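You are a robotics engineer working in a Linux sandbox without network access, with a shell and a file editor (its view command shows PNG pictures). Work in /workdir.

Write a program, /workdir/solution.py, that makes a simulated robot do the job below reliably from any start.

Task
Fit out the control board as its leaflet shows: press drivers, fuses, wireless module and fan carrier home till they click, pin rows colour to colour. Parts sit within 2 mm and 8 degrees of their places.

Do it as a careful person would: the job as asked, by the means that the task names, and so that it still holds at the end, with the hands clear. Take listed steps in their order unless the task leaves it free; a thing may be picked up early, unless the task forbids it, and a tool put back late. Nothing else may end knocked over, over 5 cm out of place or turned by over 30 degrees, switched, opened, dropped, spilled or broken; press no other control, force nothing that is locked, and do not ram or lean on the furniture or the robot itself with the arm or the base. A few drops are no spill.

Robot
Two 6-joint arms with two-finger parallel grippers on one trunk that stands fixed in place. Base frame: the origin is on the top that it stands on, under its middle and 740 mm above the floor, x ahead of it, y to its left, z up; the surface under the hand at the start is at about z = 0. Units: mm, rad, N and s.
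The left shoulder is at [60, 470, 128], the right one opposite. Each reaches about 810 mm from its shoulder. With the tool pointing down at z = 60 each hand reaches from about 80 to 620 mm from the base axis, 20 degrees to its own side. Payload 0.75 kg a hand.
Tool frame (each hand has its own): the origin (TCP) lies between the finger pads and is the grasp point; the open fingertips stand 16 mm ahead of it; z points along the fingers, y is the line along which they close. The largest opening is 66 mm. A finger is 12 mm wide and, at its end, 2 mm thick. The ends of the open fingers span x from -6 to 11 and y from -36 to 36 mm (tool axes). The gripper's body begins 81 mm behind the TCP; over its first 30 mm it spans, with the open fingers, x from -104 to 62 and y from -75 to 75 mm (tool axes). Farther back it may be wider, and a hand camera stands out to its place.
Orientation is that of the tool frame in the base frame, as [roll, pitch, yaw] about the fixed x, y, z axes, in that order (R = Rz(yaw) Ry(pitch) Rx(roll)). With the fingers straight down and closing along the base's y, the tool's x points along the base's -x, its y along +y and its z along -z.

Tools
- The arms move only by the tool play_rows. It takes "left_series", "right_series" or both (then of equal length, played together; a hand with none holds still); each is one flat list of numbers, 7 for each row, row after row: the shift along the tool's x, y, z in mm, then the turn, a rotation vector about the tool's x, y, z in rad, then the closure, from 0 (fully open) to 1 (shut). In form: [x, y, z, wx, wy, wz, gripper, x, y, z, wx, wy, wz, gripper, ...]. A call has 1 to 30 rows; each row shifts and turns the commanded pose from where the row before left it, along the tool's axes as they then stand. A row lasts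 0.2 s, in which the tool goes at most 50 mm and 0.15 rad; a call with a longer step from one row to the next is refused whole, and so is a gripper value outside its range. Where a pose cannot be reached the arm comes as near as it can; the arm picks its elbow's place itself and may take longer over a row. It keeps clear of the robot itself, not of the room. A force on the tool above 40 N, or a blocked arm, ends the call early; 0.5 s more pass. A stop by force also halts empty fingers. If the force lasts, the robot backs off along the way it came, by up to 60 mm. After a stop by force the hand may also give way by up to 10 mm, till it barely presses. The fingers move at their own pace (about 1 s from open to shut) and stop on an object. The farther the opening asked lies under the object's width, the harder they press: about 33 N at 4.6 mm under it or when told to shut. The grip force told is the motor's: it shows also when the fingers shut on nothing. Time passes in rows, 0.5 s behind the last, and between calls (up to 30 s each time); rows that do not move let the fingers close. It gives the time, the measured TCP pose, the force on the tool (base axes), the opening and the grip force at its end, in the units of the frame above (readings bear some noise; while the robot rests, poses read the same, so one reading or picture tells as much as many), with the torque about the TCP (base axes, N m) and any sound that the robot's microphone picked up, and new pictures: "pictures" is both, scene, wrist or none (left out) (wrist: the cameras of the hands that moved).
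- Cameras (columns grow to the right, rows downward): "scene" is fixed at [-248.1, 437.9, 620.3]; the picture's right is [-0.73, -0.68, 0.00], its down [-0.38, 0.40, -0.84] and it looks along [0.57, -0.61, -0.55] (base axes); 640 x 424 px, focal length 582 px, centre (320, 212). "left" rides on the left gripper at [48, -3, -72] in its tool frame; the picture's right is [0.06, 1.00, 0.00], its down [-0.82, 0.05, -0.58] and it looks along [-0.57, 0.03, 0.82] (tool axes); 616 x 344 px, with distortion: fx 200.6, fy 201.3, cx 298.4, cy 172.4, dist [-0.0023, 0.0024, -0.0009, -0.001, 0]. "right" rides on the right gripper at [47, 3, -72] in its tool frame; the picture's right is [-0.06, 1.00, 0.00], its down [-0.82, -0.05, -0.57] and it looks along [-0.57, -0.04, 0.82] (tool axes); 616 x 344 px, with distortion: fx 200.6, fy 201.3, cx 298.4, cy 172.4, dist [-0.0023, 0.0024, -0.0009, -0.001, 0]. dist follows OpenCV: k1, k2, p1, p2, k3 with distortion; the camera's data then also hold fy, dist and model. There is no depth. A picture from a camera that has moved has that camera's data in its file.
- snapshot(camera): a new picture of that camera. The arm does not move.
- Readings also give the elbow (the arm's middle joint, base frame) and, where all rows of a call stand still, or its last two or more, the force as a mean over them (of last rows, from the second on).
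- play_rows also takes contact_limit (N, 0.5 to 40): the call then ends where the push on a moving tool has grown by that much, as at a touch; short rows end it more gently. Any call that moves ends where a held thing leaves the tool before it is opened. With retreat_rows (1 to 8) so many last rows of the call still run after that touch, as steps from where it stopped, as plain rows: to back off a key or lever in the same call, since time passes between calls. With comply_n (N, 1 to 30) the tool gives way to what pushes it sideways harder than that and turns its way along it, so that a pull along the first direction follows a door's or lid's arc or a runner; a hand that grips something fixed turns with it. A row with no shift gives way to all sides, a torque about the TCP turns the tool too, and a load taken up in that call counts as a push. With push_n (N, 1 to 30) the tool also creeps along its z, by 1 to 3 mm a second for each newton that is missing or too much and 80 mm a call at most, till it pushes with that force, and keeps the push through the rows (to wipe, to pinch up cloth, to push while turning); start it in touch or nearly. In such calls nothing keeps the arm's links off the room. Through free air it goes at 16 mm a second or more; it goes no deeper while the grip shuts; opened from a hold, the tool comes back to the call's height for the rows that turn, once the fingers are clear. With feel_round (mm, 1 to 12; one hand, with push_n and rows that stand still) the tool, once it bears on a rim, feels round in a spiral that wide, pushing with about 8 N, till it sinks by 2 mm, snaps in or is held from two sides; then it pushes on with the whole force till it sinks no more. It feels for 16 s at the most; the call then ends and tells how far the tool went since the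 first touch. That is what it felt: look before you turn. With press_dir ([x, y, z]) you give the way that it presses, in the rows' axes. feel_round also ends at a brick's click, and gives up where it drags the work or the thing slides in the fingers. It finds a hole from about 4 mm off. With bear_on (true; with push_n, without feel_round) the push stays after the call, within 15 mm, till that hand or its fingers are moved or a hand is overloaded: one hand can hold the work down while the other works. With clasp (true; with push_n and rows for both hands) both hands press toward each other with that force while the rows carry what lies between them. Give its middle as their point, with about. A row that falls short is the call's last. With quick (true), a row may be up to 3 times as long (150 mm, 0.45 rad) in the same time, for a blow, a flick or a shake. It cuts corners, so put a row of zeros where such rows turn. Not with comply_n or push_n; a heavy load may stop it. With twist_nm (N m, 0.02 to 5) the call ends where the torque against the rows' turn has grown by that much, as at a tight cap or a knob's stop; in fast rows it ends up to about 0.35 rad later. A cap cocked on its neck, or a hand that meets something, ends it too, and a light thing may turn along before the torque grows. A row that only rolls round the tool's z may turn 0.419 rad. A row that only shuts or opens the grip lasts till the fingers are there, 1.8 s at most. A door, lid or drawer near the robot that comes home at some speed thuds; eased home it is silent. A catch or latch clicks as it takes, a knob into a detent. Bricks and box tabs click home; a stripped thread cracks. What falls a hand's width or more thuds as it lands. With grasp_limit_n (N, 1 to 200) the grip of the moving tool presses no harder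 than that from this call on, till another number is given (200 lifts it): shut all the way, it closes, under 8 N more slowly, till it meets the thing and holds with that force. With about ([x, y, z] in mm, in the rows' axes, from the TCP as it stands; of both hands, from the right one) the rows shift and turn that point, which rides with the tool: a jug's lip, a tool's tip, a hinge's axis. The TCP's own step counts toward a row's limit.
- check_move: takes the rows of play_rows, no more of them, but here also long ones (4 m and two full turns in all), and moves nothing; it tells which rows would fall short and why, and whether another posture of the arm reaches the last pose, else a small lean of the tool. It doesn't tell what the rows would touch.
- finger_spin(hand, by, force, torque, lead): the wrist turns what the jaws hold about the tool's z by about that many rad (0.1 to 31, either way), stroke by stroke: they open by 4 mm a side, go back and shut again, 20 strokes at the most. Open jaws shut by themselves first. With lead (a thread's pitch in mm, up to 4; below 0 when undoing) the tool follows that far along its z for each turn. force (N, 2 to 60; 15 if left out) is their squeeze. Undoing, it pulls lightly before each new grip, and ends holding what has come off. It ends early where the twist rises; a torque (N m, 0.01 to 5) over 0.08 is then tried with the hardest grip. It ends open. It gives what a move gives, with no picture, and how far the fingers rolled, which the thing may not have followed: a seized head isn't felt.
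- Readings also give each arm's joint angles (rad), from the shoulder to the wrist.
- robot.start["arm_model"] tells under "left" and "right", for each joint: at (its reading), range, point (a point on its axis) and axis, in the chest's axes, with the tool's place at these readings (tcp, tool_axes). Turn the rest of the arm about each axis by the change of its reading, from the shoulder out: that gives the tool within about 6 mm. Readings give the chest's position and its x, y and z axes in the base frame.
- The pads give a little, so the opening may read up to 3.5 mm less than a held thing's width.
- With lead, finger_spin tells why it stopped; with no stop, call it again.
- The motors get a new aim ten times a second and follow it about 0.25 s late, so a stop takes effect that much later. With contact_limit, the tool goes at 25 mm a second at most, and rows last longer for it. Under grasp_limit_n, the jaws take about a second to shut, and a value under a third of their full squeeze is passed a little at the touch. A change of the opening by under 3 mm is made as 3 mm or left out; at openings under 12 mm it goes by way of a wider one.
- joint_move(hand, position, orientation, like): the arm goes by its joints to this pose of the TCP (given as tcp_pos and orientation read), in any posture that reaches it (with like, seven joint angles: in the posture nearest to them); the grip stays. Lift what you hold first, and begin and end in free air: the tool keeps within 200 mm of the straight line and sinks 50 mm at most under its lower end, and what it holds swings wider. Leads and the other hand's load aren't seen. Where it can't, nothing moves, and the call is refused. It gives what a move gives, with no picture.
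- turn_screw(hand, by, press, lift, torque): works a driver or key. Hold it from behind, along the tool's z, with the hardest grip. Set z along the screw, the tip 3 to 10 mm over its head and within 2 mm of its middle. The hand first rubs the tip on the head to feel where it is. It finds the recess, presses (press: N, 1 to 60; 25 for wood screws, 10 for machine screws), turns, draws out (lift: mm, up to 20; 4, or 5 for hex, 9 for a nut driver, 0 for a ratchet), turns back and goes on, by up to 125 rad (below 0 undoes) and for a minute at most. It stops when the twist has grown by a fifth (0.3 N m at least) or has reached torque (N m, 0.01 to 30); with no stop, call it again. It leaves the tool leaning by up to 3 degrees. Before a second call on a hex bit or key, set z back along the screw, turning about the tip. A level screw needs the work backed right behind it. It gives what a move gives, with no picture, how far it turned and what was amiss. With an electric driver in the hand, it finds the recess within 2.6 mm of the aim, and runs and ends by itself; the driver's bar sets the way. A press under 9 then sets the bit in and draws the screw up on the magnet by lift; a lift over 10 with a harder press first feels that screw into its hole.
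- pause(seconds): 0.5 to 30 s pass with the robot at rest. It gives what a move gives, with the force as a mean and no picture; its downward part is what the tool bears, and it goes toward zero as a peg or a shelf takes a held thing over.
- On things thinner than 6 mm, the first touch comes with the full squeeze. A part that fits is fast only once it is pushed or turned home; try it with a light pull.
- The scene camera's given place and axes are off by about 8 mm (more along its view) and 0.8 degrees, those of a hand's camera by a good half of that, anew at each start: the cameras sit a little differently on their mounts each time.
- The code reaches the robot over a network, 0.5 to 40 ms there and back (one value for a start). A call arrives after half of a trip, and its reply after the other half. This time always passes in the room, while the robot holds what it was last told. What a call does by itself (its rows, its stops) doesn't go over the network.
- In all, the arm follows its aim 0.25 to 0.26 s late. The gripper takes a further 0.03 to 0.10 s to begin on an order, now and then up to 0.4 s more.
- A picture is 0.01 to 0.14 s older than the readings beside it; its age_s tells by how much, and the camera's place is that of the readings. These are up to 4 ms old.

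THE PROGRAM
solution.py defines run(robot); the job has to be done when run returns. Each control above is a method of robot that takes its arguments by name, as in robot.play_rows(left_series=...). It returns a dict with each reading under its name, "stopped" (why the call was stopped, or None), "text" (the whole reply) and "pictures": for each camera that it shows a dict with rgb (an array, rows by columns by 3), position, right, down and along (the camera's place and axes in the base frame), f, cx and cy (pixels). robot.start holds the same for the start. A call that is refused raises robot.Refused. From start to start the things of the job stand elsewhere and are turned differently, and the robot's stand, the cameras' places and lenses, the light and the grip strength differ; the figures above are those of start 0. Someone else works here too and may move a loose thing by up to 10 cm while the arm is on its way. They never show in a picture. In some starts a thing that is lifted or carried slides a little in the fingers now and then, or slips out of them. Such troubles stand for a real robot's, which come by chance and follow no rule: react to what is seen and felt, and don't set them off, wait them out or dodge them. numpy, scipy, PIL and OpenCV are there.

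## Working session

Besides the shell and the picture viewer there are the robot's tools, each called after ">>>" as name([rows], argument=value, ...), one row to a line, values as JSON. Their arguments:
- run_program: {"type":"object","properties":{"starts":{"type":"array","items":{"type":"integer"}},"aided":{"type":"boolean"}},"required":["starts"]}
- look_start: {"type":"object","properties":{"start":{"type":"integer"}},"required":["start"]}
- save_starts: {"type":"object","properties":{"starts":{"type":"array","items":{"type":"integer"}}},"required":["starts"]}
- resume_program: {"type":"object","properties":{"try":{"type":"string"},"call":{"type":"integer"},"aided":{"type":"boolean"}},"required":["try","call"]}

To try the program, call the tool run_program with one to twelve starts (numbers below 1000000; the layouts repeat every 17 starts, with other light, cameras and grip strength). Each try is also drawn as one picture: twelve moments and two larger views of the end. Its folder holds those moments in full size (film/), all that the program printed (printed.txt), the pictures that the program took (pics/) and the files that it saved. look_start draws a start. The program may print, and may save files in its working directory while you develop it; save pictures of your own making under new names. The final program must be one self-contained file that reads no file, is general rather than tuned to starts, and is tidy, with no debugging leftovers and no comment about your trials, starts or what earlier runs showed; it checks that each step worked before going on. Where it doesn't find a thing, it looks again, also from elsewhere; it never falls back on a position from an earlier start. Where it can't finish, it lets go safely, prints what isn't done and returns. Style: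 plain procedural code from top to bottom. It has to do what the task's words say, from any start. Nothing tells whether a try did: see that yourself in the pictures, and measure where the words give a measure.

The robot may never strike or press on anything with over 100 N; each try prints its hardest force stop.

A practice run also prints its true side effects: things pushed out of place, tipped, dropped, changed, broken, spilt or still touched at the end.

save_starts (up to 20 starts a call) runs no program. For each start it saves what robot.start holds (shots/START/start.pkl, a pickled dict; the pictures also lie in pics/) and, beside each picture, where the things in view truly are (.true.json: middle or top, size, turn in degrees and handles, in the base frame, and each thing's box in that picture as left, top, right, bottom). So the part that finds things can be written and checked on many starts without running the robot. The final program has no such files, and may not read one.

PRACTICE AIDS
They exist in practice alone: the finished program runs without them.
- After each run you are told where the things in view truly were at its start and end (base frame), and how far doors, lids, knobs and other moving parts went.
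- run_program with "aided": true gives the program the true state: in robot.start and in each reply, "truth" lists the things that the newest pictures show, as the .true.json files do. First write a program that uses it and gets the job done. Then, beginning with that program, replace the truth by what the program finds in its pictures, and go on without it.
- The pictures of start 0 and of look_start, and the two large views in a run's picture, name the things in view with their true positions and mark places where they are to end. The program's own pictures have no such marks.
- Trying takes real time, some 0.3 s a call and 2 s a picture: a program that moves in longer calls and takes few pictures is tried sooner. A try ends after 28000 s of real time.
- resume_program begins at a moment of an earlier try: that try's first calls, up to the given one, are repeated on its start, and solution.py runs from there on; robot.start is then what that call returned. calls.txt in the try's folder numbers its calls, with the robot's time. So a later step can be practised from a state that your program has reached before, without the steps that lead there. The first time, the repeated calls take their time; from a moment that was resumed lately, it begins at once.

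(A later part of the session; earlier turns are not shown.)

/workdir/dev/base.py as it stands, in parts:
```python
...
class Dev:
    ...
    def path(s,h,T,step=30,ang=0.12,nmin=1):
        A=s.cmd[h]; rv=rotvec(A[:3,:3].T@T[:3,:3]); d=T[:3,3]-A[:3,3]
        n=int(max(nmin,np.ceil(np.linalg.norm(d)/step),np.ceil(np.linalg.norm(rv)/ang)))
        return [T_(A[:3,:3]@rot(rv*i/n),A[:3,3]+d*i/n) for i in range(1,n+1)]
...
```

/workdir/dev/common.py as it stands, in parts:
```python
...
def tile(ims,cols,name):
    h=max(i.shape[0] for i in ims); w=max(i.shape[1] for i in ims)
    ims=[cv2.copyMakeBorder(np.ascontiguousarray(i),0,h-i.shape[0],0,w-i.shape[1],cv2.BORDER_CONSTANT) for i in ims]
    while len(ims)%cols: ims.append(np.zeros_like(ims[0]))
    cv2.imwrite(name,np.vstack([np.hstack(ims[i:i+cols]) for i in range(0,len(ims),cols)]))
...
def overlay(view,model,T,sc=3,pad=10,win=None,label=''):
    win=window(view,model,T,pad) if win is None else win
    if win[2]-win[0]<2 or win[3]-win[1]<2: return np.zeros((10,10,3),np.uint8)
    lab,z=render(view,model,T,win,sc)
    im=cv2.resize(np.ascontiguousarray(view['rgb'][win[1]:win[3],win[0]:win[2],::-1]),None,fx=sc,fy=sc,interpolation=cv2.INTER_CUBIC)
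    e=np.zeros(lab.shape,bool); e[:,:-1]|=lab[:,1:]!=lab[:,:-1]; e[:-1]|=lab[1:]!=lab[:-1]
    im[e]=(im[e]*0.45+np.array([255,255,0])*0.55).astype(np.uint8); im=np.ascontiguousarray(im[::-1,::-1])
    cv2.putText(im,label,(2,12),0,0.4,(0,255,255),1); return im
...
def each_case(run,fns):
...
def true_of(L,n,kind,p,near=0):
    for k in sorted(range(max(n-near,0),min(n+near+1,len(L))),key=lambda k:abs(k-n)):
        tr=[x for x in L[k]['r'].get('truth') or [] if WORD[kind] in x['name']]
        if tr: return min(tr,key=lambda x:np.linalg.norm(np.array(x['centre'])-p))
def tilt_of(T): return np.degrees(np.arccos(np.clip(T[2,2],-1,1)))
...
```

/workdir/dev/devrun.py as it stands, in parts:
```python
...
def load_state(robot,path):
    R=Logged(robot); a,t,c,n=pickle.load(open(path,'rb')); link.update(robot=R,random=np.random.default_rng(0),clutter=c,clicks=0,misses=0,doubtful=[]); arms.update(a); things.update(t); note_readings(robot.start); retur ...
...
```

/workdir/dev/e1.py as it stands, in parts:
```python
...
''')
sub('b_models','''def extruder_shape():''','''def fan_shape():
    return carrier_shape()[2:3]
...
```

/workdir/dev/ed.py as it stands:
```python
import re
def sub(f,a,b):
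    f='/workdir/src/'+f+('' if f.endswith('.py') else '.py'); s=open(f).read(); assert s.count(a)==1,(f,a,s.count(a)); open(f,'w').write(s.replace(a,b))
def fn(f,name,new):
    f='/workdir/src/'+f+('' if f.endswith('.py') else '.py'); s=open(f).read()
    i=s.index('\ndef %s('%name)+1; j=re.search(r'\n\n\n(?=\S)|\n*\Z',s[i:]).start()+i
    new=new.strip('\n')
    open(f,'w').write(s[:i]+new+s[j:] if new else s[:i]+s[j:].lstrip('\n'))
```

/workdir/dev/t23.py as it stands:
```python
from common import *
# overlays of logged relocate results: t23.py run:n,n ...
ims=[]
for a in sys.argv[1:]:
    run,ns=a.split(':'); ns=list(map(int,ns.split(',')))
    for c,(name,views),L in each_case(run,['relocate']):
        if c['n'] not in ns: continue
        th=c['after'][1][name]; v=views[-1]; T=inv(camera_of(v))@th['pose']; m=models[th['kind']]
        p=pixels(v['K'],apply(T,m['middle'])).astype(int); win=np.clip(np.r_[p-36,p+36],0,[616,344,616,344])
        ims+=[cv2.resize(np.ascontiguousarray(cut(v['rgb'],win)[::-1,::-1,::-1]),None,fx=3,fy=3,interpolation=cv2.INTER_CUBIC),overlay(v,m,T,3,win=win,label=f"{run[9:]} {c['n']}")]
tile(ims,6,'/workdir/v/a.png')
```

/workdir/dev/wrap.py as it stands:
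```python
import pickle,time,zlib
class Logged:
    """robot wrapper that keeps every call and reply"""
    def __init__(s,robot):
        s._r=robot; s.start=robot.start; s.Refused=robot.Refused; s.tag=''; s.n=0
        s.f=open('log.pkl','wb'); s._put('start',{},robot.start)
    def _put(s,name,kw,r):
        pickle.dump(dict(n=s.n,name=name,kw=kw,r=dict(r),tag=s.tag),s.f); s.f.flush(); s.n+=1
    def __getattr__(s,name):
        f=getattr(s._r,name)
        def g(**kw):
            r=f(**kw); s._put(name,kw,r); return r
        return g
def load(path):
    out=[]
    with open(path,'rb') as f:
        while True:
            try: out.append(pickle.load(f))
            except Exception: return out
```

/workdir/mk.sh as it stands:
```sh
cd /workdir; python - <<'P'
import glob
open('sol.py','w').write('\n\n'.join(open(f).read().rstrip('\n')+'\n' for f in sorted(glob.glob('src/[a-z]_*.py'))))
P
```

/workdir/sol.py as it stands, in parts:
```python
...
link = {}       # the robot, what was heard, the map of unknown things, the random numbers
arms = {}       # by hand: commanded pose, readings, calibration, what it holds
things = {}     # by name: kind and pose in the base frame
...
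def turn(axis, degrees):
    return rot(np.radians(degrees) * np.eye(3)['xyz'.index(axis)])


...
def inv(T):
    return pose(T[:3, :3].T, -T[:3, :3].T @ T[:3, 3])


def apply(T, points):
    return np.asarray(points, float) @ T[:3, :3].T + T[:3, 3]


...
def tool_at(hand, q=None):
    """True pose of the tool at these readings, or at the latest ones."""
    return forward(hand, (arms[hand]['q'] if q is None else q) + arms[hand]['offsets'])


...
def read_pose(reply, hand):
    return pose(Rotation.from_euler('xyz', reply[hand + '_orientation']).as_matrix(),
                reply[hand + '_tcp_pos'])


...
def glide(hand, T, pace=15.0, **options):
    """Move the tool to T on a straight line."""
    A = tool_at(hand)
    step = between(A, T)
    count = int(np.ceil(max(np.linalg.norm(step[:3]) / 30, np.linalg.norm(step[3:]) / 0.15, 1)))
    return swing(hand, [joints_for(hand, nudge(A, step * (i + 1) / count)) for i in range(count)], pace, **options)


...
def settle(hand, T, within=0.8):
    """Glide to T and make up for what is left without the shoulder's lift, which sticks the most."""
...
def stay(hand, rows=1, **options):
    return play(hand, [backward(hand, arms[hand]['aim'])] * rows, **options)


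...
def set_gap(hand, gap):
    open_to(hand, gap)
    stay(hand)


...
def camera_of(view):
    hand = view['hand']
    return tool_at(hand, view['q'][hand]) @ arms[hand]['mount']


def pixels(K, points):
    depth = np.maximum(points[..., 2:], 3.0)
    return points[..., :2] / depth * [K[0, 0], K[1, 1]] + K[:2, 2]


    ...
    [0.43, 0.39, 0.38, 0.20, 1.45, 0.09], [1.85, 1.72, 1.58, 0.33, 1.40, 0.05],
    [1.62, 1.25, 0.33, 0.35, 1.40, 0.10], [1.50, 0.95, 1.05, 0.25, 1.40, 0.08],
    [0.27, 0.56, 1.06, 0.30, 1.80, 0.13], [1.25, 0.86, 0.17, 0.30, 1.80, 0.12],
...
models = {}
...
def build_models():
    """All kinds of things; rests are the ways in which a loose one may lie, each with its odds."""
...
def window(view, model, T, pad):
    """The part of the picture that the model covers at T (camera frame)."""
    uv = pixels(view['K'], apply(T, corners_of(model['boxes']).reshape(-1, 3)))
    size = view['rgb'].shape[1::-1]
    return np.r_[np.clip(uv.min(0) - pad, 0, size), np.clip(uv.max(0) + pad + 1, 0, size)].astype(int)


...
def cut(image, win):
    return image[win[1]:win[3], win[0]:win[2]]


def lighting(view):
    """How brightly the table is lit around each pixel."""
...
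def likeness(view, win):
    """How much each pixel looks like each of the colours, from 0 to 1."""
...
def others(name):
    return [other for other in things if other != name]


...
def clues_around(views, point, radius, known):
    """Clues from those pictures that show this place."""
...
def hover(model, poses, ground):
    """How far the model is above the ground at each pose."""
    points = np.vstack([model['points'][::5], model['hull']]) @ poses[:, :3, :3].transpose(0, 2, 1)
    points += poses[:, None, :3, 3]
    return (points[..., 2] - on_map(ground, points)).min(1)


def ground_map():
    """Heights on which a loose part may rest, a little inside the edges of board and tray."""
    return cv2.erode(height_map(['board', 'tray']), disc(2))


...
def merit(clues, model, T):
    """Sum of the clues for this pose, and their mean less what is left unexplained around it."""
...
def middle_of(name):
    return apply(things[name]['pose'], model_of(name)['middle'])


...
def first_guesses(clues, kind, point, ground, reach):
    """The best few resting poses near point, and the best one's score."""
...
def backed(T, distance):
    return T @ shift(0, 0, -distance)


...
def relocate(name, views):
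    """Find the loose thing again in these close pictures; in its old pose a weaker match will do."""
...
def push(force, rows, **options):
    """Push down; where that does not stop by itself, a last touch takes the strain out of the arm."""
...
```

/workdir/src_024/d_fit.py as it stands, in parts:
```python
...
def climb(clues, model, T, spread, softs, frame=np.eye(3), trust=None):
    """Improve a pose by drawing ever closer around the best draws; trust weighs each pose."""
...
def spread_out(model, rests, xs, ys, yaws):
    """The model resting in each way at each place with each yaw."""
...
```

View /workdir/v/a.png

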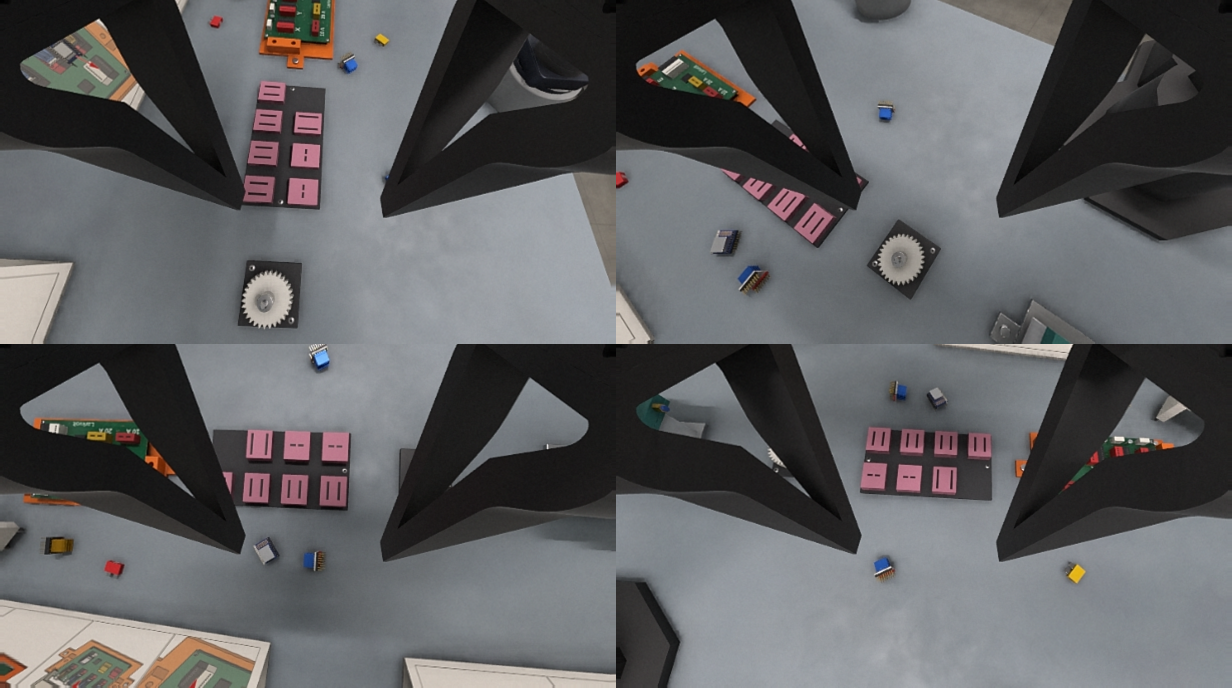

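```bash
cd /workdir; ls runs/028_start174/state*; cat > solution.py <<'EOF'
import sys; sys.path[:0]=['/workdir','/workdir/dev']
import devrun
from devrun import *
def run(robot):
    build_models(); R=load_state(robot,'/workdir/runs/028_start174/state_293.pkl')
    arms['right'].update(aim=read_pose(robot.start,'right'),grip=1.0,holds=None)
    tr=lambda r:[(x['centre'],x['tilt']) for x in r['truth'] if 'wireless' in x['name']]
    print(tr(robot.start))
    for f,n in ((10,3),(15,3),(20,3),(20,10)):
        push(f,n); print(tr(stay('right',pictures='wrist')))
    arms['right']['holds']=None; set_gap('right',35); print(tr(glide('right',backed(tool_at('right'),35),pictures='wrist')))
EOF
grep -A14 "== 20 A fuse [01]" runs/028_start173/dev.txt | grep -v -E "fan |carrier" | cut -c1-130; grep "relocate 20\|grip " runs/028_start173/dev.txt | tail -22 | cut -c1-130; grep "20 A fuse \[" runs/028_start173/dev.txt | head -1
```

```text
runs/028_start174/state_101.pkl
runs/028_start174/state_147.pkl
runs/028_start174/state_194.pkl
runs/028_start174/state_22.pkl
runs/028_start174/state_222.pkl
runs/028_start174/state_254.pkl
runs/028_start174/state_293.pkl
runs/028_start174/state_73.pkl
== 20 A fuse 0 call 213 cpu 70
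--
== 20 A fuse 1 call 239 cpu 91
   relocate 20 A fuse [  6.3  -0.1   9.  142.9 -16.6 -37.8] 0.01
   grip right seat 0 1.9 5 [-0.19 -0.18 -0.97] [308. -63.  26.]
   relocate 20 A fuse [  6.6  -1.6  -3.   13.  -88.8  13.1] 0.03
   grip right seat 0 1.9 5 [-0.18 -0.18 -0.97] [308. -63.  25.]
   relocate 20 A fuse [ 1.8 -2.5  0.4 -0.5 11.9 -2.8] 0.02
   grip right seat 0 11.4 2.5 [-0.34 -0.04 -0.94] [311. -69.  25.]
   relocate 20 A fuse [   6.5    0.9   -2.   132.    12.5 -106.6] 0.04
   grip right seat 0 1.9 5 [-0.18 -0.18 -0.97] [307. -64.  25.]
   relocate 20 A fuse [ -7.7   1.3   5.1   2.7 125.7   7.1] 0.08
   grip right seat 0 1.9 5 [-0.19 -0.18 -0.97] [308. -63.  26.]
   relocate 20 A fuse [-8.5  2.  -3.2 -7.2 89.3  7.4] 0.03
   grip right seat 0 0.0 5 [-0.02  0.01 -1.  ] [ 381. -169.   55.]
   grip right seat 0 0.0 5 [-0.02  0.   -1.  ] [ 380. -169.   56.]
   grip left move 2 10.1 5 [-0.2  -0.37 -0.91] [310. -63.  16.]
   relocate 20 A fuse [0.8 1.2 0.9 1.4 0.1 0. ] 0.11
   grip left move 2 12.6 5 [-0.3  -0.54 -0.79] [311. -61.  14.]
   relocate 20 A fuse [  -4.3   -4.1    6.3 -117.1  -18.5  116.7] 0.28
   grip left seat 0 3.0 5 [-0.19 -0.17 -0.97] [308. -63.  26.]
   relocate 20 A fuse [ 0.4  0.3  0.1 -0.   0.2  0.6] 0.32
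20 A fuse: the grip missed
   grip right seat 0 4.0 5 [-0.  0. -1.] [306. -67.  26.]
   relocate 20 A fuse [  -0.6    2.1    7.3 -174.9    2.6   15.2] 0.01
   20 A fuse [302.81 -67.71   8.58] tilt 0 q 0.37
```

>>> resume_program(try="028_start174", call=291, aided=true)

```text
start 174: the program ran to its end; ended at 661 s after 14 calls; force stops 0; side effects: none; picture: runs/029_start174/film.png
truly, at the start (base frame, mm): blue motor driver middle [224.0, 124.0, 7.0], turned -169.0 degrees; blue motor driver middle [211.0, -82.0, 7.0], turned -87.0 degrees; blue motor driver middle [301.0, -241.0, 10.0], turned -63.0 degrees; gold motor driver middle [420.0, -204.0, 7.0], turned 97.0 degrees; red fuse middle [391.0, -65.0, 4.0], turned 91.0 degrees; yellow fuse middle [383.0, -8.0, 3.0], turned -173.0 degrees; wireless module middle [430.0, 216.0, 7.0], turned -149.0 degrees; fan carrier middle [158.0, -245.0, 24.0], turned 114.0 degrees; spare gear middle [331.0, 284.0, 25.0], turned -90.0 degrees; cover nut middle [331.0, 429.0, 97.0], turned -90.0 degrees; board leaflet middle [601.0, -43.0, 133.0], turned -93.0 degrees; stripped gear middle [331.0, 463.0, 68.0], turned -84.0 degrees; extruder cover middle [331.0, 474.0, 85.0], turned -90.0 degrees
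truly, at the end (base frame, mm): blue motor driver middle [349.0, -109.0, 25.0], turned -89.0 degrees; blue motor driver middle [349.0, -75.0, 25.0], turned -90.0 degrees; blue motor driver middle [349.0, -143.0, 26.0], turned -90.0 degrees; gold motor driver middle [349.0, -177.0, 25.0], turned -90.0 degrees; red fuse middle [304.0, -74.0, 23.0], turned 90.0 degrees; yellow fuse middle [304.0, -110.0, 23.0], turned -90.0 degrees; wireless module middle [305.0, -173.0, 23.0], turned -90.0 degrees; fan carrier middle [158.0, -245.0, 24.0], turned 114.0 degrees; cover nut middle [331.0, 429.0, 97.0], turned -90.0 degrees; extruder cover middle [331.0, 474.0, 85.0], turned -90.0 degrees; spare gear middle [331.0, 284.0, 25.0], turned -90.0 degrees; stripped gear middle [331.0, 463.0, 68.0], turned -84.0 degrees; board leaflet middle [601.0, -43.0, 133.0], turned -93.0 degrees
[([305.0, -173.0, 23.0], 2)]
   push 10 [] [-1.1 -3.  21.4] 24.1
   STOPPED right stopped in row 1 (right hand): the force on the tool changed by as much as was asked; the commanded pose now lies on the row's line, as far along as the tool got 24.1 [-3.  -4.1 -6.2]
   eased [-3.  -4.1 -6.2]
[([305.0, -173.0, 23.0], 2)]
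   push 15 [] [-4.9 -8.6 32.5] 24.3
   STOPPED right stopped in row 1 (right hand): the force on the tool changed by as much as was asked; the commanded pose now lies on the row's line, as far along as the tool got 24.1 [-0.8 -1.1  0.1]
   eased [-0.8 -1.1  0.1]
[([305.0, -173.0, 23.0], 2)]
   push 20 [] [-5.5 -8.  34. ] 24.3
   STOPPED right stopped in row 1 (right hand): the force on the tool changed by as much as was asked; the commanded pose now lies on the row's line, as far along as the tool got 24.1 [-0.3 -1.5  1.6]
   eased [-0.3 -1.5  1.6]
[([305.0, -173.0, 23.0], 3)]
   push 20 [] [-3.9 -7.8 25.6] 24.3
   STOPPED right stopped in row 1 (right hand): the force on the tool changed by as much as was asked; the commanded pose now lies on the row's line, as far along as the tool got 24.1 [ 1.  -1.4  2.2]
   eased [ 1.  -1.4  2.2]
[([305.0, -173.0, 23.0], 3)]
[([305.0, -173.0, 23.0], 3)]
```

```bash
cd /workdir; cat > solution.py <<'EOF'
import sys; sys.path[:0]=['/workdir','/workdir/dev']
import devrun
from devrun import *
def run(robot):
    build_models(); R=load_state(robot,'/workdir/runs/028_start174/state_293.pkl')
    arms['right'].update(aim=read_pose(robot.start,'right'),grip=1.0,holds=None)
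    tr=lambda r:[(x['centre'],x['tilt']) for x in r['truth'] if 'wireless' in x['name']]
    print([x for x in robot.start['truth'] if 'wireless' in x['name']])
    T=tool_at('right'); print(apply(T,[3.5,0,16]))
    set_gap('right',33); print(tr(glide('right',backed(T,20),pictures='wrist')))
    set_gap('right',6); settle('right',backed(T,9))
    for f,n in ((10,10),(20,10)):
        push(f,n); print(tr(stay('right',pictures='wrist')), apply(tool_at('right'),[3.5,0,16]))
    print(tr(glide('right',backed(tool_at('right'),35),pictures='wrist')))
EOF
cd dev; python t23.py 028_start173:241,265,288,405,406,407 
```

```text
Traceback (most recent call last):
  File "/workdir/dev/t23.py", line 8, in <module>
    th=c['after'][1][name]; v=views[-1]; T=inv(camera_of(v))@th['pose']; m=models[th['kind']]
       ~~~~~~~~~~~~~^^^^^^
KeyError: '20 A fuse'
```

>>> resume_program(try="028_start174", call=291, aided=true)

```text
start 174: the program ran to its end; ended at 664 s after 15 calls; force stops 0; side effects: none; picture: runs/030_start174/film.png
truly, at the start (base frame, mm): blue motor driver middle [224.0, 124.0, 7.0], turned -169.0 degrees; blue motor driver middle [211.0, -82.0, 7.0], turned -87.0 degrees; blue motor driver middle [301.0, -241.0, 10.0], turned -63.0 degrees; gold motor driver middle [420.0, -204.0, 7.0], turned 97.0 degrees; red fuse middle [391.0, -65.0, 4.0], turned 91.0 degrees; yellow fuse middle [383.0, -8.0, 3.0], turned -173.0 degrees; wireless module middle [430.0, 216.0, 7.0], turned -149.0 degrees; fan carrier middle [158.0, -245.0, 24.0], turned 114.0 degrees; spare gear middle [331.0, 284.0, 25.0], turned -90.0 degrees; cover nut middle [331.0, 429.0, 97.0], turned -90.0 degrees; board leaflet middle [601.0, -43.0, 133.0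], turned -93.0 degrees; stripped gear middle [331.0, 463.0, 68.0], turned -84.0 degrees; extruder cover middle [331.0, 474.0, 85.0], turned -90.0 degrees
truly, at the end (base frame, mm): blue motor driver middle [349.0, -109.0, 25.0], turned -89.0 degrees; blue motor driver middle [349.0, -75.0, 25.0], turned -90.0 degrees; blue motor driver middle [349.0, -143.0, 26.0], turned -90.0 degrees; gold motor driver middle [349.0, -177.0, 25.0], turned -90.0 degrees; red fuse middle [304.0, -74.0, 23.0], turned 90.0 degrees; yellow fuse middle [304.0, -110.0, 23.0], turned -90.0 degrees; wireless module middle [306.0, -172.0, 21.0], turned -90.0 degrees; fan carrier middle [158.0, -245.0, 24.0], turned 114.0 degrees; cover nut middle [331.0, 429.0, 97.0], turned -90.0 degrees; extruder cover middle [331.0, 474.0, 85.0], turned -90.0 degrees; spare gear middle [331.0, 284.0, 25.0], turned -90.0 degrees; board leaflet middle [601.0, -43.0, 133.0], turned -93.0 degrees
[{'name': 'wireless module', 'centre': [305.0, -173.0, 23.0], 'size': [20.0, 25.0, 14.0], 'yaw': -90.0, 'tilt': 2, 'foot_top_z': [15.0, 30.0]}]
[ 302.51 -174.59   21.1 ]
[([305.0, -173.0, 23.0], 2)]
   push 10 [] [-3.6 -1.3 15.3] 7.5
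   STOPPED right stopped in row 1 (right hand): the force on the tool changed by as much as was asked; the commanded pose now lies on the row's line, as far along as the tool got 7.1 [-2.  -2.   1.5]
   eased [-2.  -2.   1.5]
[([306.0, -172.0, 21.0], 0)] [ 301.9  -174.51   28.8 ]
   push 20 [] [-4.4 -6.7 23. ] 6.6
   STOPPED right stopped in row 1 (right hand): the force on the tool changed by as much as was asked; the commanded pose now lies on the row's line, as far along as the tool got 6.6 [-1.9 -2.5  4.4]
   eased [-1.9 -2.5  4.4]
[([306.0, -172.0, 21.0], 0)] [ 301.76 -174.61   29.02]
[([306.0, -172.0, 21.0], 0)]
```

```bash
cd /workdir/dev; cat > t52.py <<'EOF'
from common import *
# t52.py run name k : the first k relocate cases of this part, with truth
run,name=sys.argv[1:3]; ks=list(map(int,sys.argv[3].split(','))); ims=[]; k=-1
for c,(nm,views),L in each_case(run,['relocate']):
    if nm!=name: continue
    k+=1
    if k not in ks: continue
    th=things[name]; m=models[th['kind']]; T0=th['pose']; print(c['n'],true_of(L,c['n'],th['kind'],middle_of(name)),middle_of(name))
    try: relocate(name,views)
    except Setback: pass
    poses,merits,odds=link['found']; print(np.c_[merits,odds,[apply(T,m['middle']) for T in poses],[tilt_of(T) for T in poses]])
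    best=poses[(merits[:,0]*odds).argmax()]
    for v in views[:2]:
        p=pixels(v['K'],apply(inv(camera_of(v))@T0,m['middle'])).astype(int); win=np.clip(np.r_[p-36,p+36],0,[616,344,616,344])
        ims+=[cv2.resize(np.ascontiguousarray(cut(v['rgb'],win)[::-1,::-1,::-1]),None,fx=3,fy=3,interpolation=cv2.INTER_CUBIC),overlay(v,m,inv(camera_of(v))@best,3,win=win,label=f"{c['n']}")]
tile(ims,4,'/workdir/v/a.png')
EOF
python t52.py 028_start173 "20 A fuse" 0,1,2
```

```text
238 {'name': 'yellow fuse', 'centre': [311.0, -69.0, 9.0], 'size': [19.0, 5.0, 19.0], 'yaw': 42.0, 'tilt': 180, 'foot_top_z': [0.0, 19.0]} [302.52 -68.28   8.78]
   relocate 20 A fuse [   7.8   -2.3   -3.3  125.7    2.  -125.6] 0.03
[[ 76.97   0.01   0.85 304.72 -70.68   9.62   0.03]
 [ -3.87  -0.11   0.6  307.34 -73.32  10.11  13.26]
 [ 77.57   0.01   0.89 304.69 -70.4    9.6    0.04]
 [ -6.85  -0.12   0.64 306.97 -73.37   9.88  11.75]
 [101.84   0.03   0.98 304.13 -73.48   2.56  90.08]
 [ 94.56   0.01   0.88 303.23 -73.65   6.27 107.83]
 [ 54.69  -0.03   0.89 304.55 -72.55   9.52   0.07]
 [ 13.4   -0.1    0.69 305.23 -73.82   9.31   4.96]]
263 {'name': 'yellow fuse', 'centre': [311.0, -69.0, 9.0], 'size': [19.0, 5.0, 19.0], 'yaw': 42.0, 'tilt': 180, 'foot_top_z': [0.0, 19.0]} [303.41 -68.52   8.6 ]
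   relocate 20 A fuse [   7.8   -3.9    1.8 -145.     5.5   94.9] 0.01
[[ 14.68  -0.06   0.97 301.51 -72.32   4.36  90.03]
 [ 73.9    0.01   0.88 304.54 -74.68   6.27 113.33]
 [ 56.21  -0.01   1.   304.57 -73.81   2.46  90.06]
 [ 58.86   0.     0.92 304.91 -72.42   3.63  81.58]
 [ 25.79  -0.08   0.85 303.11 -73.09   9.52   0.03]
 [ -0.04  -0.1    0.62 305.38 -73.51   9.26   9.88]
 [ 23.56  -0.09   0.89 303.17 -73.12   9.53   0.03]
 [ 57.46  -0.02   0.67 303.03 -72.16   9.17   7.56]]
288 {'name': 'yellow fuse', 'centre': [311.0, -69.0, 9.0], 'size': [19.0, 5.0, 19.0], 'yaw': 42.0, 'tilt': 180, 'foot_top_z': [0.0, 19.0]} [303.13 -68.01   8.52]
   relocate 20 A fuse [  6.6  -1.2  -3.   14.8 -88.6  14.8] 0.04
[[ 99.98   0.04   1.   304.21 -72.22   2.6   90.  ]
 [ 94.57   0.03   0.88 305.6  -73.82   6.93 112.35]
 [ 53.1   -0.01   0.85 304.46 -69.1    9.55   0.03]
 [  3.47  -0.11   0.62 306.61 -73.04   9.65   9.47]
 [ 14.62  -0.07   0.89 306.53 -68.49   9.7    0.02]
 [123.66   0.09   0.62 302.68 -71.46   8.8   14.53]
 [ 40.99  -0.03   0.89 305.7  -69.08   9.59   0.07]
 [124.27   0.09   0.63 302.55 -71.29   8.66  13.9 ]]
```

View /workdir/v/a.png

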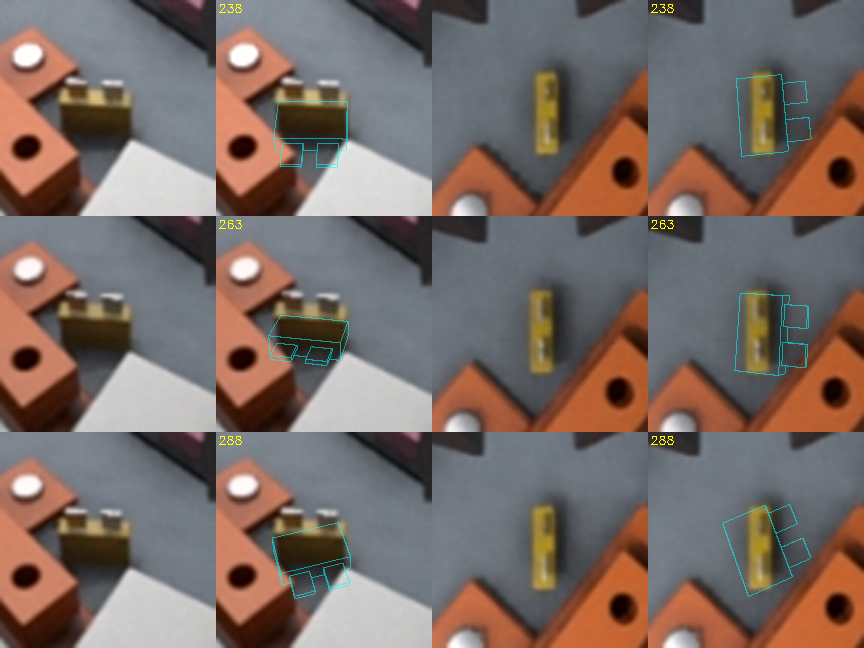

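```bash
cd /workdir/dev; cat ../src/d_fit.py | sed -n 1,10p; sed -n 37,150p ../src/d_fit.py; cat > t53.py <<'EOF'
from common import *
ims=[]
for c,(nm,views),L in each_case('028_start173',['relocate']):
    if c['n']!=238: continue
    m=models['yellow']; print(things['board']['pose'][:3,3], [x for x in L[0]['r']['truth'] if 'fuse' in x['name']])
    ground=ground_map(); clues=clues_around(views,middle_of(nm),36,others(nm))
    for yaw in (42,132):
        T=spread_out(m,[turn('x',180)],[311.],[-69.],[yaw])[0]
        for k in range(2): T=climb(clues,m,T,[3,3,0,0,0,5],[1.5,1.5,0,0,0])
        print(apply(T,m['middle']),merit(clues,m,T),hover(m,T[None],ground),[merit([cl],m,T) for cl in clues])
        if yaw==132:
          for v,cl in zip(views,clues):
            ims.append(overlay(v,m,inv(camera_of(v))@T,4,20))
            win=window(v,m,inv(camera_of(v))@T,20); lk=likeness(v,win)
            ims.append(cv2.resize((np.dstack([lk[BLACK],lk[YELLOW],lk[ORANGE]])[::-1,::-1]*255).astype(np.uint8),None,fx=4,fy=4,interpolation=cv2.INTER_NEAREST))
            p=pixels(v['K'],apply(inv(camera_of(v))@T,[0,0,7])).astype(int); print(v['rgb'][p[1],p[0]]/arms['right']['table']/lighting(v)[p[1],p[0]],v['rgb'][p[1],p[0]])
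    G=first_guesses(clues,'yellow',middle_of(nm),ground,8)[0]
    print([(apply(T,m['middle']).round(),round(tilt_of(T))) for T in G])
tile(ims,4,'/workdir/v/a.png')
EOF
python t53.py
```

```text
# ---------------------------------------------------------------- finding a pose by its colours

def softened(clue, soft):
    if soft != clue['soft']:
        maps = np.array([blur(each, soft) for each in clue['maps']])
        maps[:, [0, -1]] = maps[:, :, [0, -1]] = 0
        clue.update(soft=soft, softened=maps)
    return clue['softened']


def varied(T, middle, frame, steps):
    """T shifted and turned about the model's middle by each step, given in frame."""
    poses = np.tile(np.eye(4), (len(steps), 1, 1))
    poses[:, :3, :3] = Rotation.from_rotvec(np.radians(steps[:, 3:]) @ frame.T).as_matrix() @ T[:3, :3]
    poses[:, :3, 3] = apply(T, middle) + steps[:, :3] @ frame.T - poses[:, :3, :3] @ middle
    return poses


def climb(clues, model, T, spread, softs, frame=np.eye(3), trust=None):
    """Improve a pose by drawing ever closer around the best draws; trust weighs each pose."""
    mean, shape = np.zeros(6), np.eye(6)
    for soft in softs:
        draws = mean + link['random'].standard_normal((120, 6)) @ np.linalg.cholesky(shape).T
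        poses = varied(T, model['middle'], frame, draws * spread)
        score = rate(clues, model, poses, soft, 2 if soft > 1 else 1)
        score += 0.01 * np.abs(score.max()) * ((trust(poses) if trust else 0) - 0.3 * (draws ** 2).sum(1))
        best = draws[np.argsort(-score)[:15]]
        shape = 0.3 * shape + 0.7 * ((best - mean).T @ (best - mean)) / len(best) + 1e-4 * np.eye(6)
        mean = best[:10].mean(0)
    return varied(T, model['middle'], frame, mean[None] * spread)[0]


def distinct(poses, scores, count, distance, angle):
    """The best poses that differ from each other."""
    chosen = []
    for T in poses[np.argsort(-scores)[:400]]:
        if len(chosen) < count and all((np.array(apart(T, U)) > [distance, angle]).any() for U in chosen):
            chosen.append(T)
    return chosen


def spread_out(model, rests, xs, ys, yaws):
    """The model resting in each way at each place with each yaw."""
    turns = np.array([turn('z', yaw) @ R for R in rests for yaw in yaws])
    places = np.array(list(itertools.product(xs, ys, [0.0])))
    poses = np.tile(np.eye(4), (len(turns), len(places), 1, 1))
    poses[..., :3, :3] = turns[:, None]
    poses[..., :3, 3] = places - (turns @ model['middle'])[:, None]
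    poses[..., 2, 3] = -(turns[:, 2] @ corners_of(model['boxes']).reshape(-1, 3).T).min(1)[:, None]
    return poses.reshape(-1, 4, 4)


# ---------------------------------------------------------------- refining a pose by its edges

def shrink(image, fine):
    return cv2.resize(image, (image.shape[1] // fine, image.shape[0] // fine), interpolation=cv2.INTER_AREA)


def painted(seen, group, free, fine):
    """The groups of faces in the colours that suit the picture best, before what lies around."""
    def mean(image):
        image = cv2.resize(image, group.shape[::-1], interpolation=cv2.INTER_NEAREST).reshape(-1, 3)
        return np.stack([np.bincount(group.ravel(), image[:, k] * weight) for k in range(3)], 1) / count

    weight = cv2.resize(free, group.shape[::-1], interpolation=cv2.INTER_NEAREST).ravel()
    count = np.bincount(group.ravel(), weight)[:, None] + 1e-3
    outside = shrink((group == 0).astype(np.float32), fine)
    clear = ((blur(outside, 1.1) > 0.97) * free + np.float32(1e-6))[..., None]
    around = np.dstack([seen * clear, clear])
    around = blur(around, 2.0) + 1e-3 * cv2.blur(cv2.blur(around, (15, 15)), (15, 15))
    around = around[..., :3] / around[..., 3:]
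    colours = mean(seen).astype(np.float32)
    for _ in range(4):
        colours[0] = 0
        drawn = blur(shrink(colours[group], fine) + around * outside[..., None], 0.7)
        colours = np.clip(colours + 1.2 * mean(np.clip(seen - drawn, -40, 40)), 0, 255).astype(np.float32)
    return drawn


def edge_terms(view, model, T, soft, free):
    """Rows of the least squares problem for a step of the model at T (camera frame)."""
    win, fine = window(view, model, T, 6), 2
    if min(win[2:] - win[:2]) < 8:
        return np.zeros((1, 6)), np.ones(1)
    face, depth = render(view, model, T, win, fine)
    seen, free = cut(view['rgb'], win).astype(np.float32), cut(free, win).astype(np.float32)
    drawn = painted(seen, model['group'][face], free, fine)
    miss, drawn = (blur(a, soft) - 0.9 * blur(a, 2.5 + 2 * soft) for a in ((seen - drawn) * free[..., None], drawn))
    du, dv = cv2.Sobel(drawn, -1, 1, 0, ksize=1) / 2, cv2.Sobel(drawn, -1, 0, 1, ksize=1) / 2
    steep = (du * du + dv * dv).sum(2)
    depth = cv2.erode(depth[1::2, 1::2].copy(), np.ones((int(2 * soft + 3) * 2 + 1,) * 2, np.uint8))
    allowed = (8 / (1 + soft)) ** 2 + blur(steep, 1 + soft) * (0.5 + soft) ** 2
    weight = free * (depth < 5e3) / (1 + blur((miss * miss).sum(2), 1 + soft) / allowed)
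    use = (weight > 0.02) & (steep > 2 / (1 + soft) ** 2)
    ray, z, root = rays(view, win, 1)[use], depth[use][:, None], np.sqrt(weight[use])[:, None]
    gu, gv = du[use] * view['K'][0, 0] * root / z, dv[use] * view['K'][1, 1] * root / z
    slope = np.stack([gu, gv, -gu * ray[:, :1] - gv * ray[:, 1:2]], -1) @ T[:3, :3]
    J = -np.concatenate([slope, np.cross(apply(inv(T), ray * z)[:, None], slope)], -1)
    return J.reshape(-1, 6), (miss[use] * root).ravel()


def mismatch(view, model, poses):
    """How badly the model, in the colours that suit it best, draws the picture at each pose."""
    poses = inv(camera_of(view)) @ np.array(poses)
    wins = np.array([window(view, model, T, 5) for T in poses])
    win = np.r_[wins[:, :2].min(0), wins[:, 2:].max(0)]
    seen, free = cut(view['rgb'], win).astype(np.float32), cut(unhidden(view), win).astype(np.float32)
    misses = [seen - painted(seen, model['group'][render(view, model, T, win, 2)[0]], free, 2) for T in poses]
    misses = [miss * free[..., None] - 0.9 * blur(miss * free[..., None], 2.5) for miss in misses]
    return np.array([(np.log1p((miss * miss).sum(2) / 300) * free).sum() for miss in misses])


def clear_of(view, names):
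    """1 where neither fingers nor these things are seen."""
    mask = unhidden(view)
    for name in names:
        T = inv(camera_of(view)) @ things[name]['pose']
        for corners in corners_of(model_of(name)['boxes'] + np.r_[[-1.2] * 3, [1.2] * 3, 0]):
            fill_hull(mask, view['K'], apply(T, corners))
    return mask


def refine(views, model, T, leeway=(8, 8, 8, 20, 20, 20), frame=np.eye(3), expected=None, masks=None, ground=None):
    """The pose near T whose edges suit the pictures best, within leeway (mm and degrees in frame) of the expected one.
[ 272.85 -178.02    0.  ] [{'name': 'red fuse', 'centre': [206.0, 170.0, 3.0], 'size': [19.0, 5.0, 19.0], 'yaw': 74.0, 'tilt': 90, 'foot_top_z': [0.0, 5.0]}, {'name': 'yellow fuse', 'centre': [311.0, -69.0, 9.0], 'size': [19.0, 5.0, 19.0], 'yaw': 42.0, 'tilt': 180, 'foot_top_z': [0.0, 19.0]}]
[302.28 -74.09   9.23] (np.float64(-16.560910751418916), np.float64(-0.21680404101485617)) [-0.] [(np.float64(-19.74528817783304), np.float64(-0.2732176287945439)), (np.float64(3.1843774264141222), np.float64(-0.13783982295939493))]
[302.46 -70.99   9.23] (np.float64(75.41730421916691), np.float64(0.030976913359626823)) [-0.] [(np.float64(-14.53627597237709), np.float64(-0.1170353044196584)), (np.float64(89.95358019154399), np.float64(0.37095685763134045))]
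[0.43 0.28 0.09] [52 36 13]
[1.71 1.3  0.26] [164 133  29]
[(array([303., -72.,   9.]), 0), (array([307., -72.,   2.]), 90), (array([303., -72.,   9.]), 0), (array([307., -68.,  10.]), 90), (array([307., -72.,   2.]), 90), (array([303., -72.,   2.]), 90)]
```

View /workdir/v/a.png

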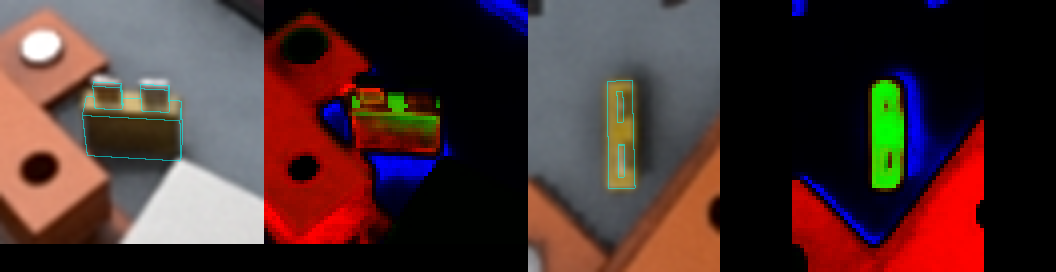

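```bash
cd /workdir/dev; python - <<'EOF'
from ed import *
sub('b_models','[1.62, 1.25, 0.33, 0.35, 1.40, 0.10]','[1.62, 1.25, 0.33, 0.18, 1.40, 0.12]')
EOF
cd ..; sh mk.sh; cd dev; python t52.py 028_start173 "20 A fuse" 0,1,2,3,4,5,6,7,8,9,10 | grep -E "relocate|^[0-9]" | cut -c1-200 | sed 's/{.*tilt/tilt/'
```

```text
238 tilt': 180, 'foot_top_z': [0.0, 19.0]} [302.52 -68.28   8.78]
   relocate 20 A fuse [   8.1   -2.2   -3.2  125.2    3.  -125.1] 0.1
263 tilt': 180, 'foot_top_z': [0.0, 19.0]} [303.41 -68.52   8.6 ]
   relocate 20 A fuse [  7.1  -2.3  -3.2   9.1 -89.3   9. ] 0.07
288 tilt': 180, 'foot_top_z': [0.0, 19.0]} [303.13 -68.01   8.52]
   relocate 20 A fuse [  6.4  -1.3  -3.1  14.1 -88.7  14.2] 0.11
313 tilt': 180, 'foot_top_z': [0.0, 19.0]} [303.03 -67.94   8.47]
   relocate 20 A fuse [   5.6   -2.9   -3.3  122.4    9.  -122.2] 0.06
314 tilt': 180, 'foot_top_z': [0.0, 19.0]} [303.05 -71.41   8.79]
   relocate 20 A fuse [   6.4    0.9   -2.   132.9   11.3 -107.3] 0.12
344 tilt': 180, 'foot_top_z': [0.0, 19.0]} [302.42 -68.95   8.18]
   relocate 20 A fuse [-7.2  1.7 -2.7 -3.  89.6  3. ] 0.09
372 tilt': 180, 'foot_top_z': [0.0, 19.0]} [302.99 -67.99   8.79]
   relocate 20 A fuse [-7.6  3.2 -1.3 -4.9 89.4  5. ] 0.1
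415 tilt': 180, 'foot_top_z': [0.0, 19.0]} [305.11 -71.92   2.7 ]
   relocate 20 A fuse [0.8 1.2 0.9 1.6 0.  0. ] 0.13
416 tilt': 180, 'foot_top_z': [0.0, 19.0]} [303.8  -72.55   1.94]
   relocate 20 A fuse [  -4.3   -3.9    6.4 -117.2  -18.4  116.8] 0.32
417 tilt': 180, 'foot_top_z': [0.0, 19.0]} [302.87 -67.31   9.14]
   relocate 20 A fuse [ 0.4  0.3  0.2 -0.   0.2  0.7] 0.36
451 tilt': 180, 'foot_top_z': [0.0, 19.0]} [303.9  -69.04   8.49]
   relocate 20 A fuse [  -2.6    3.1    7.1 -178.9    0.3    0.3] 0.07
```

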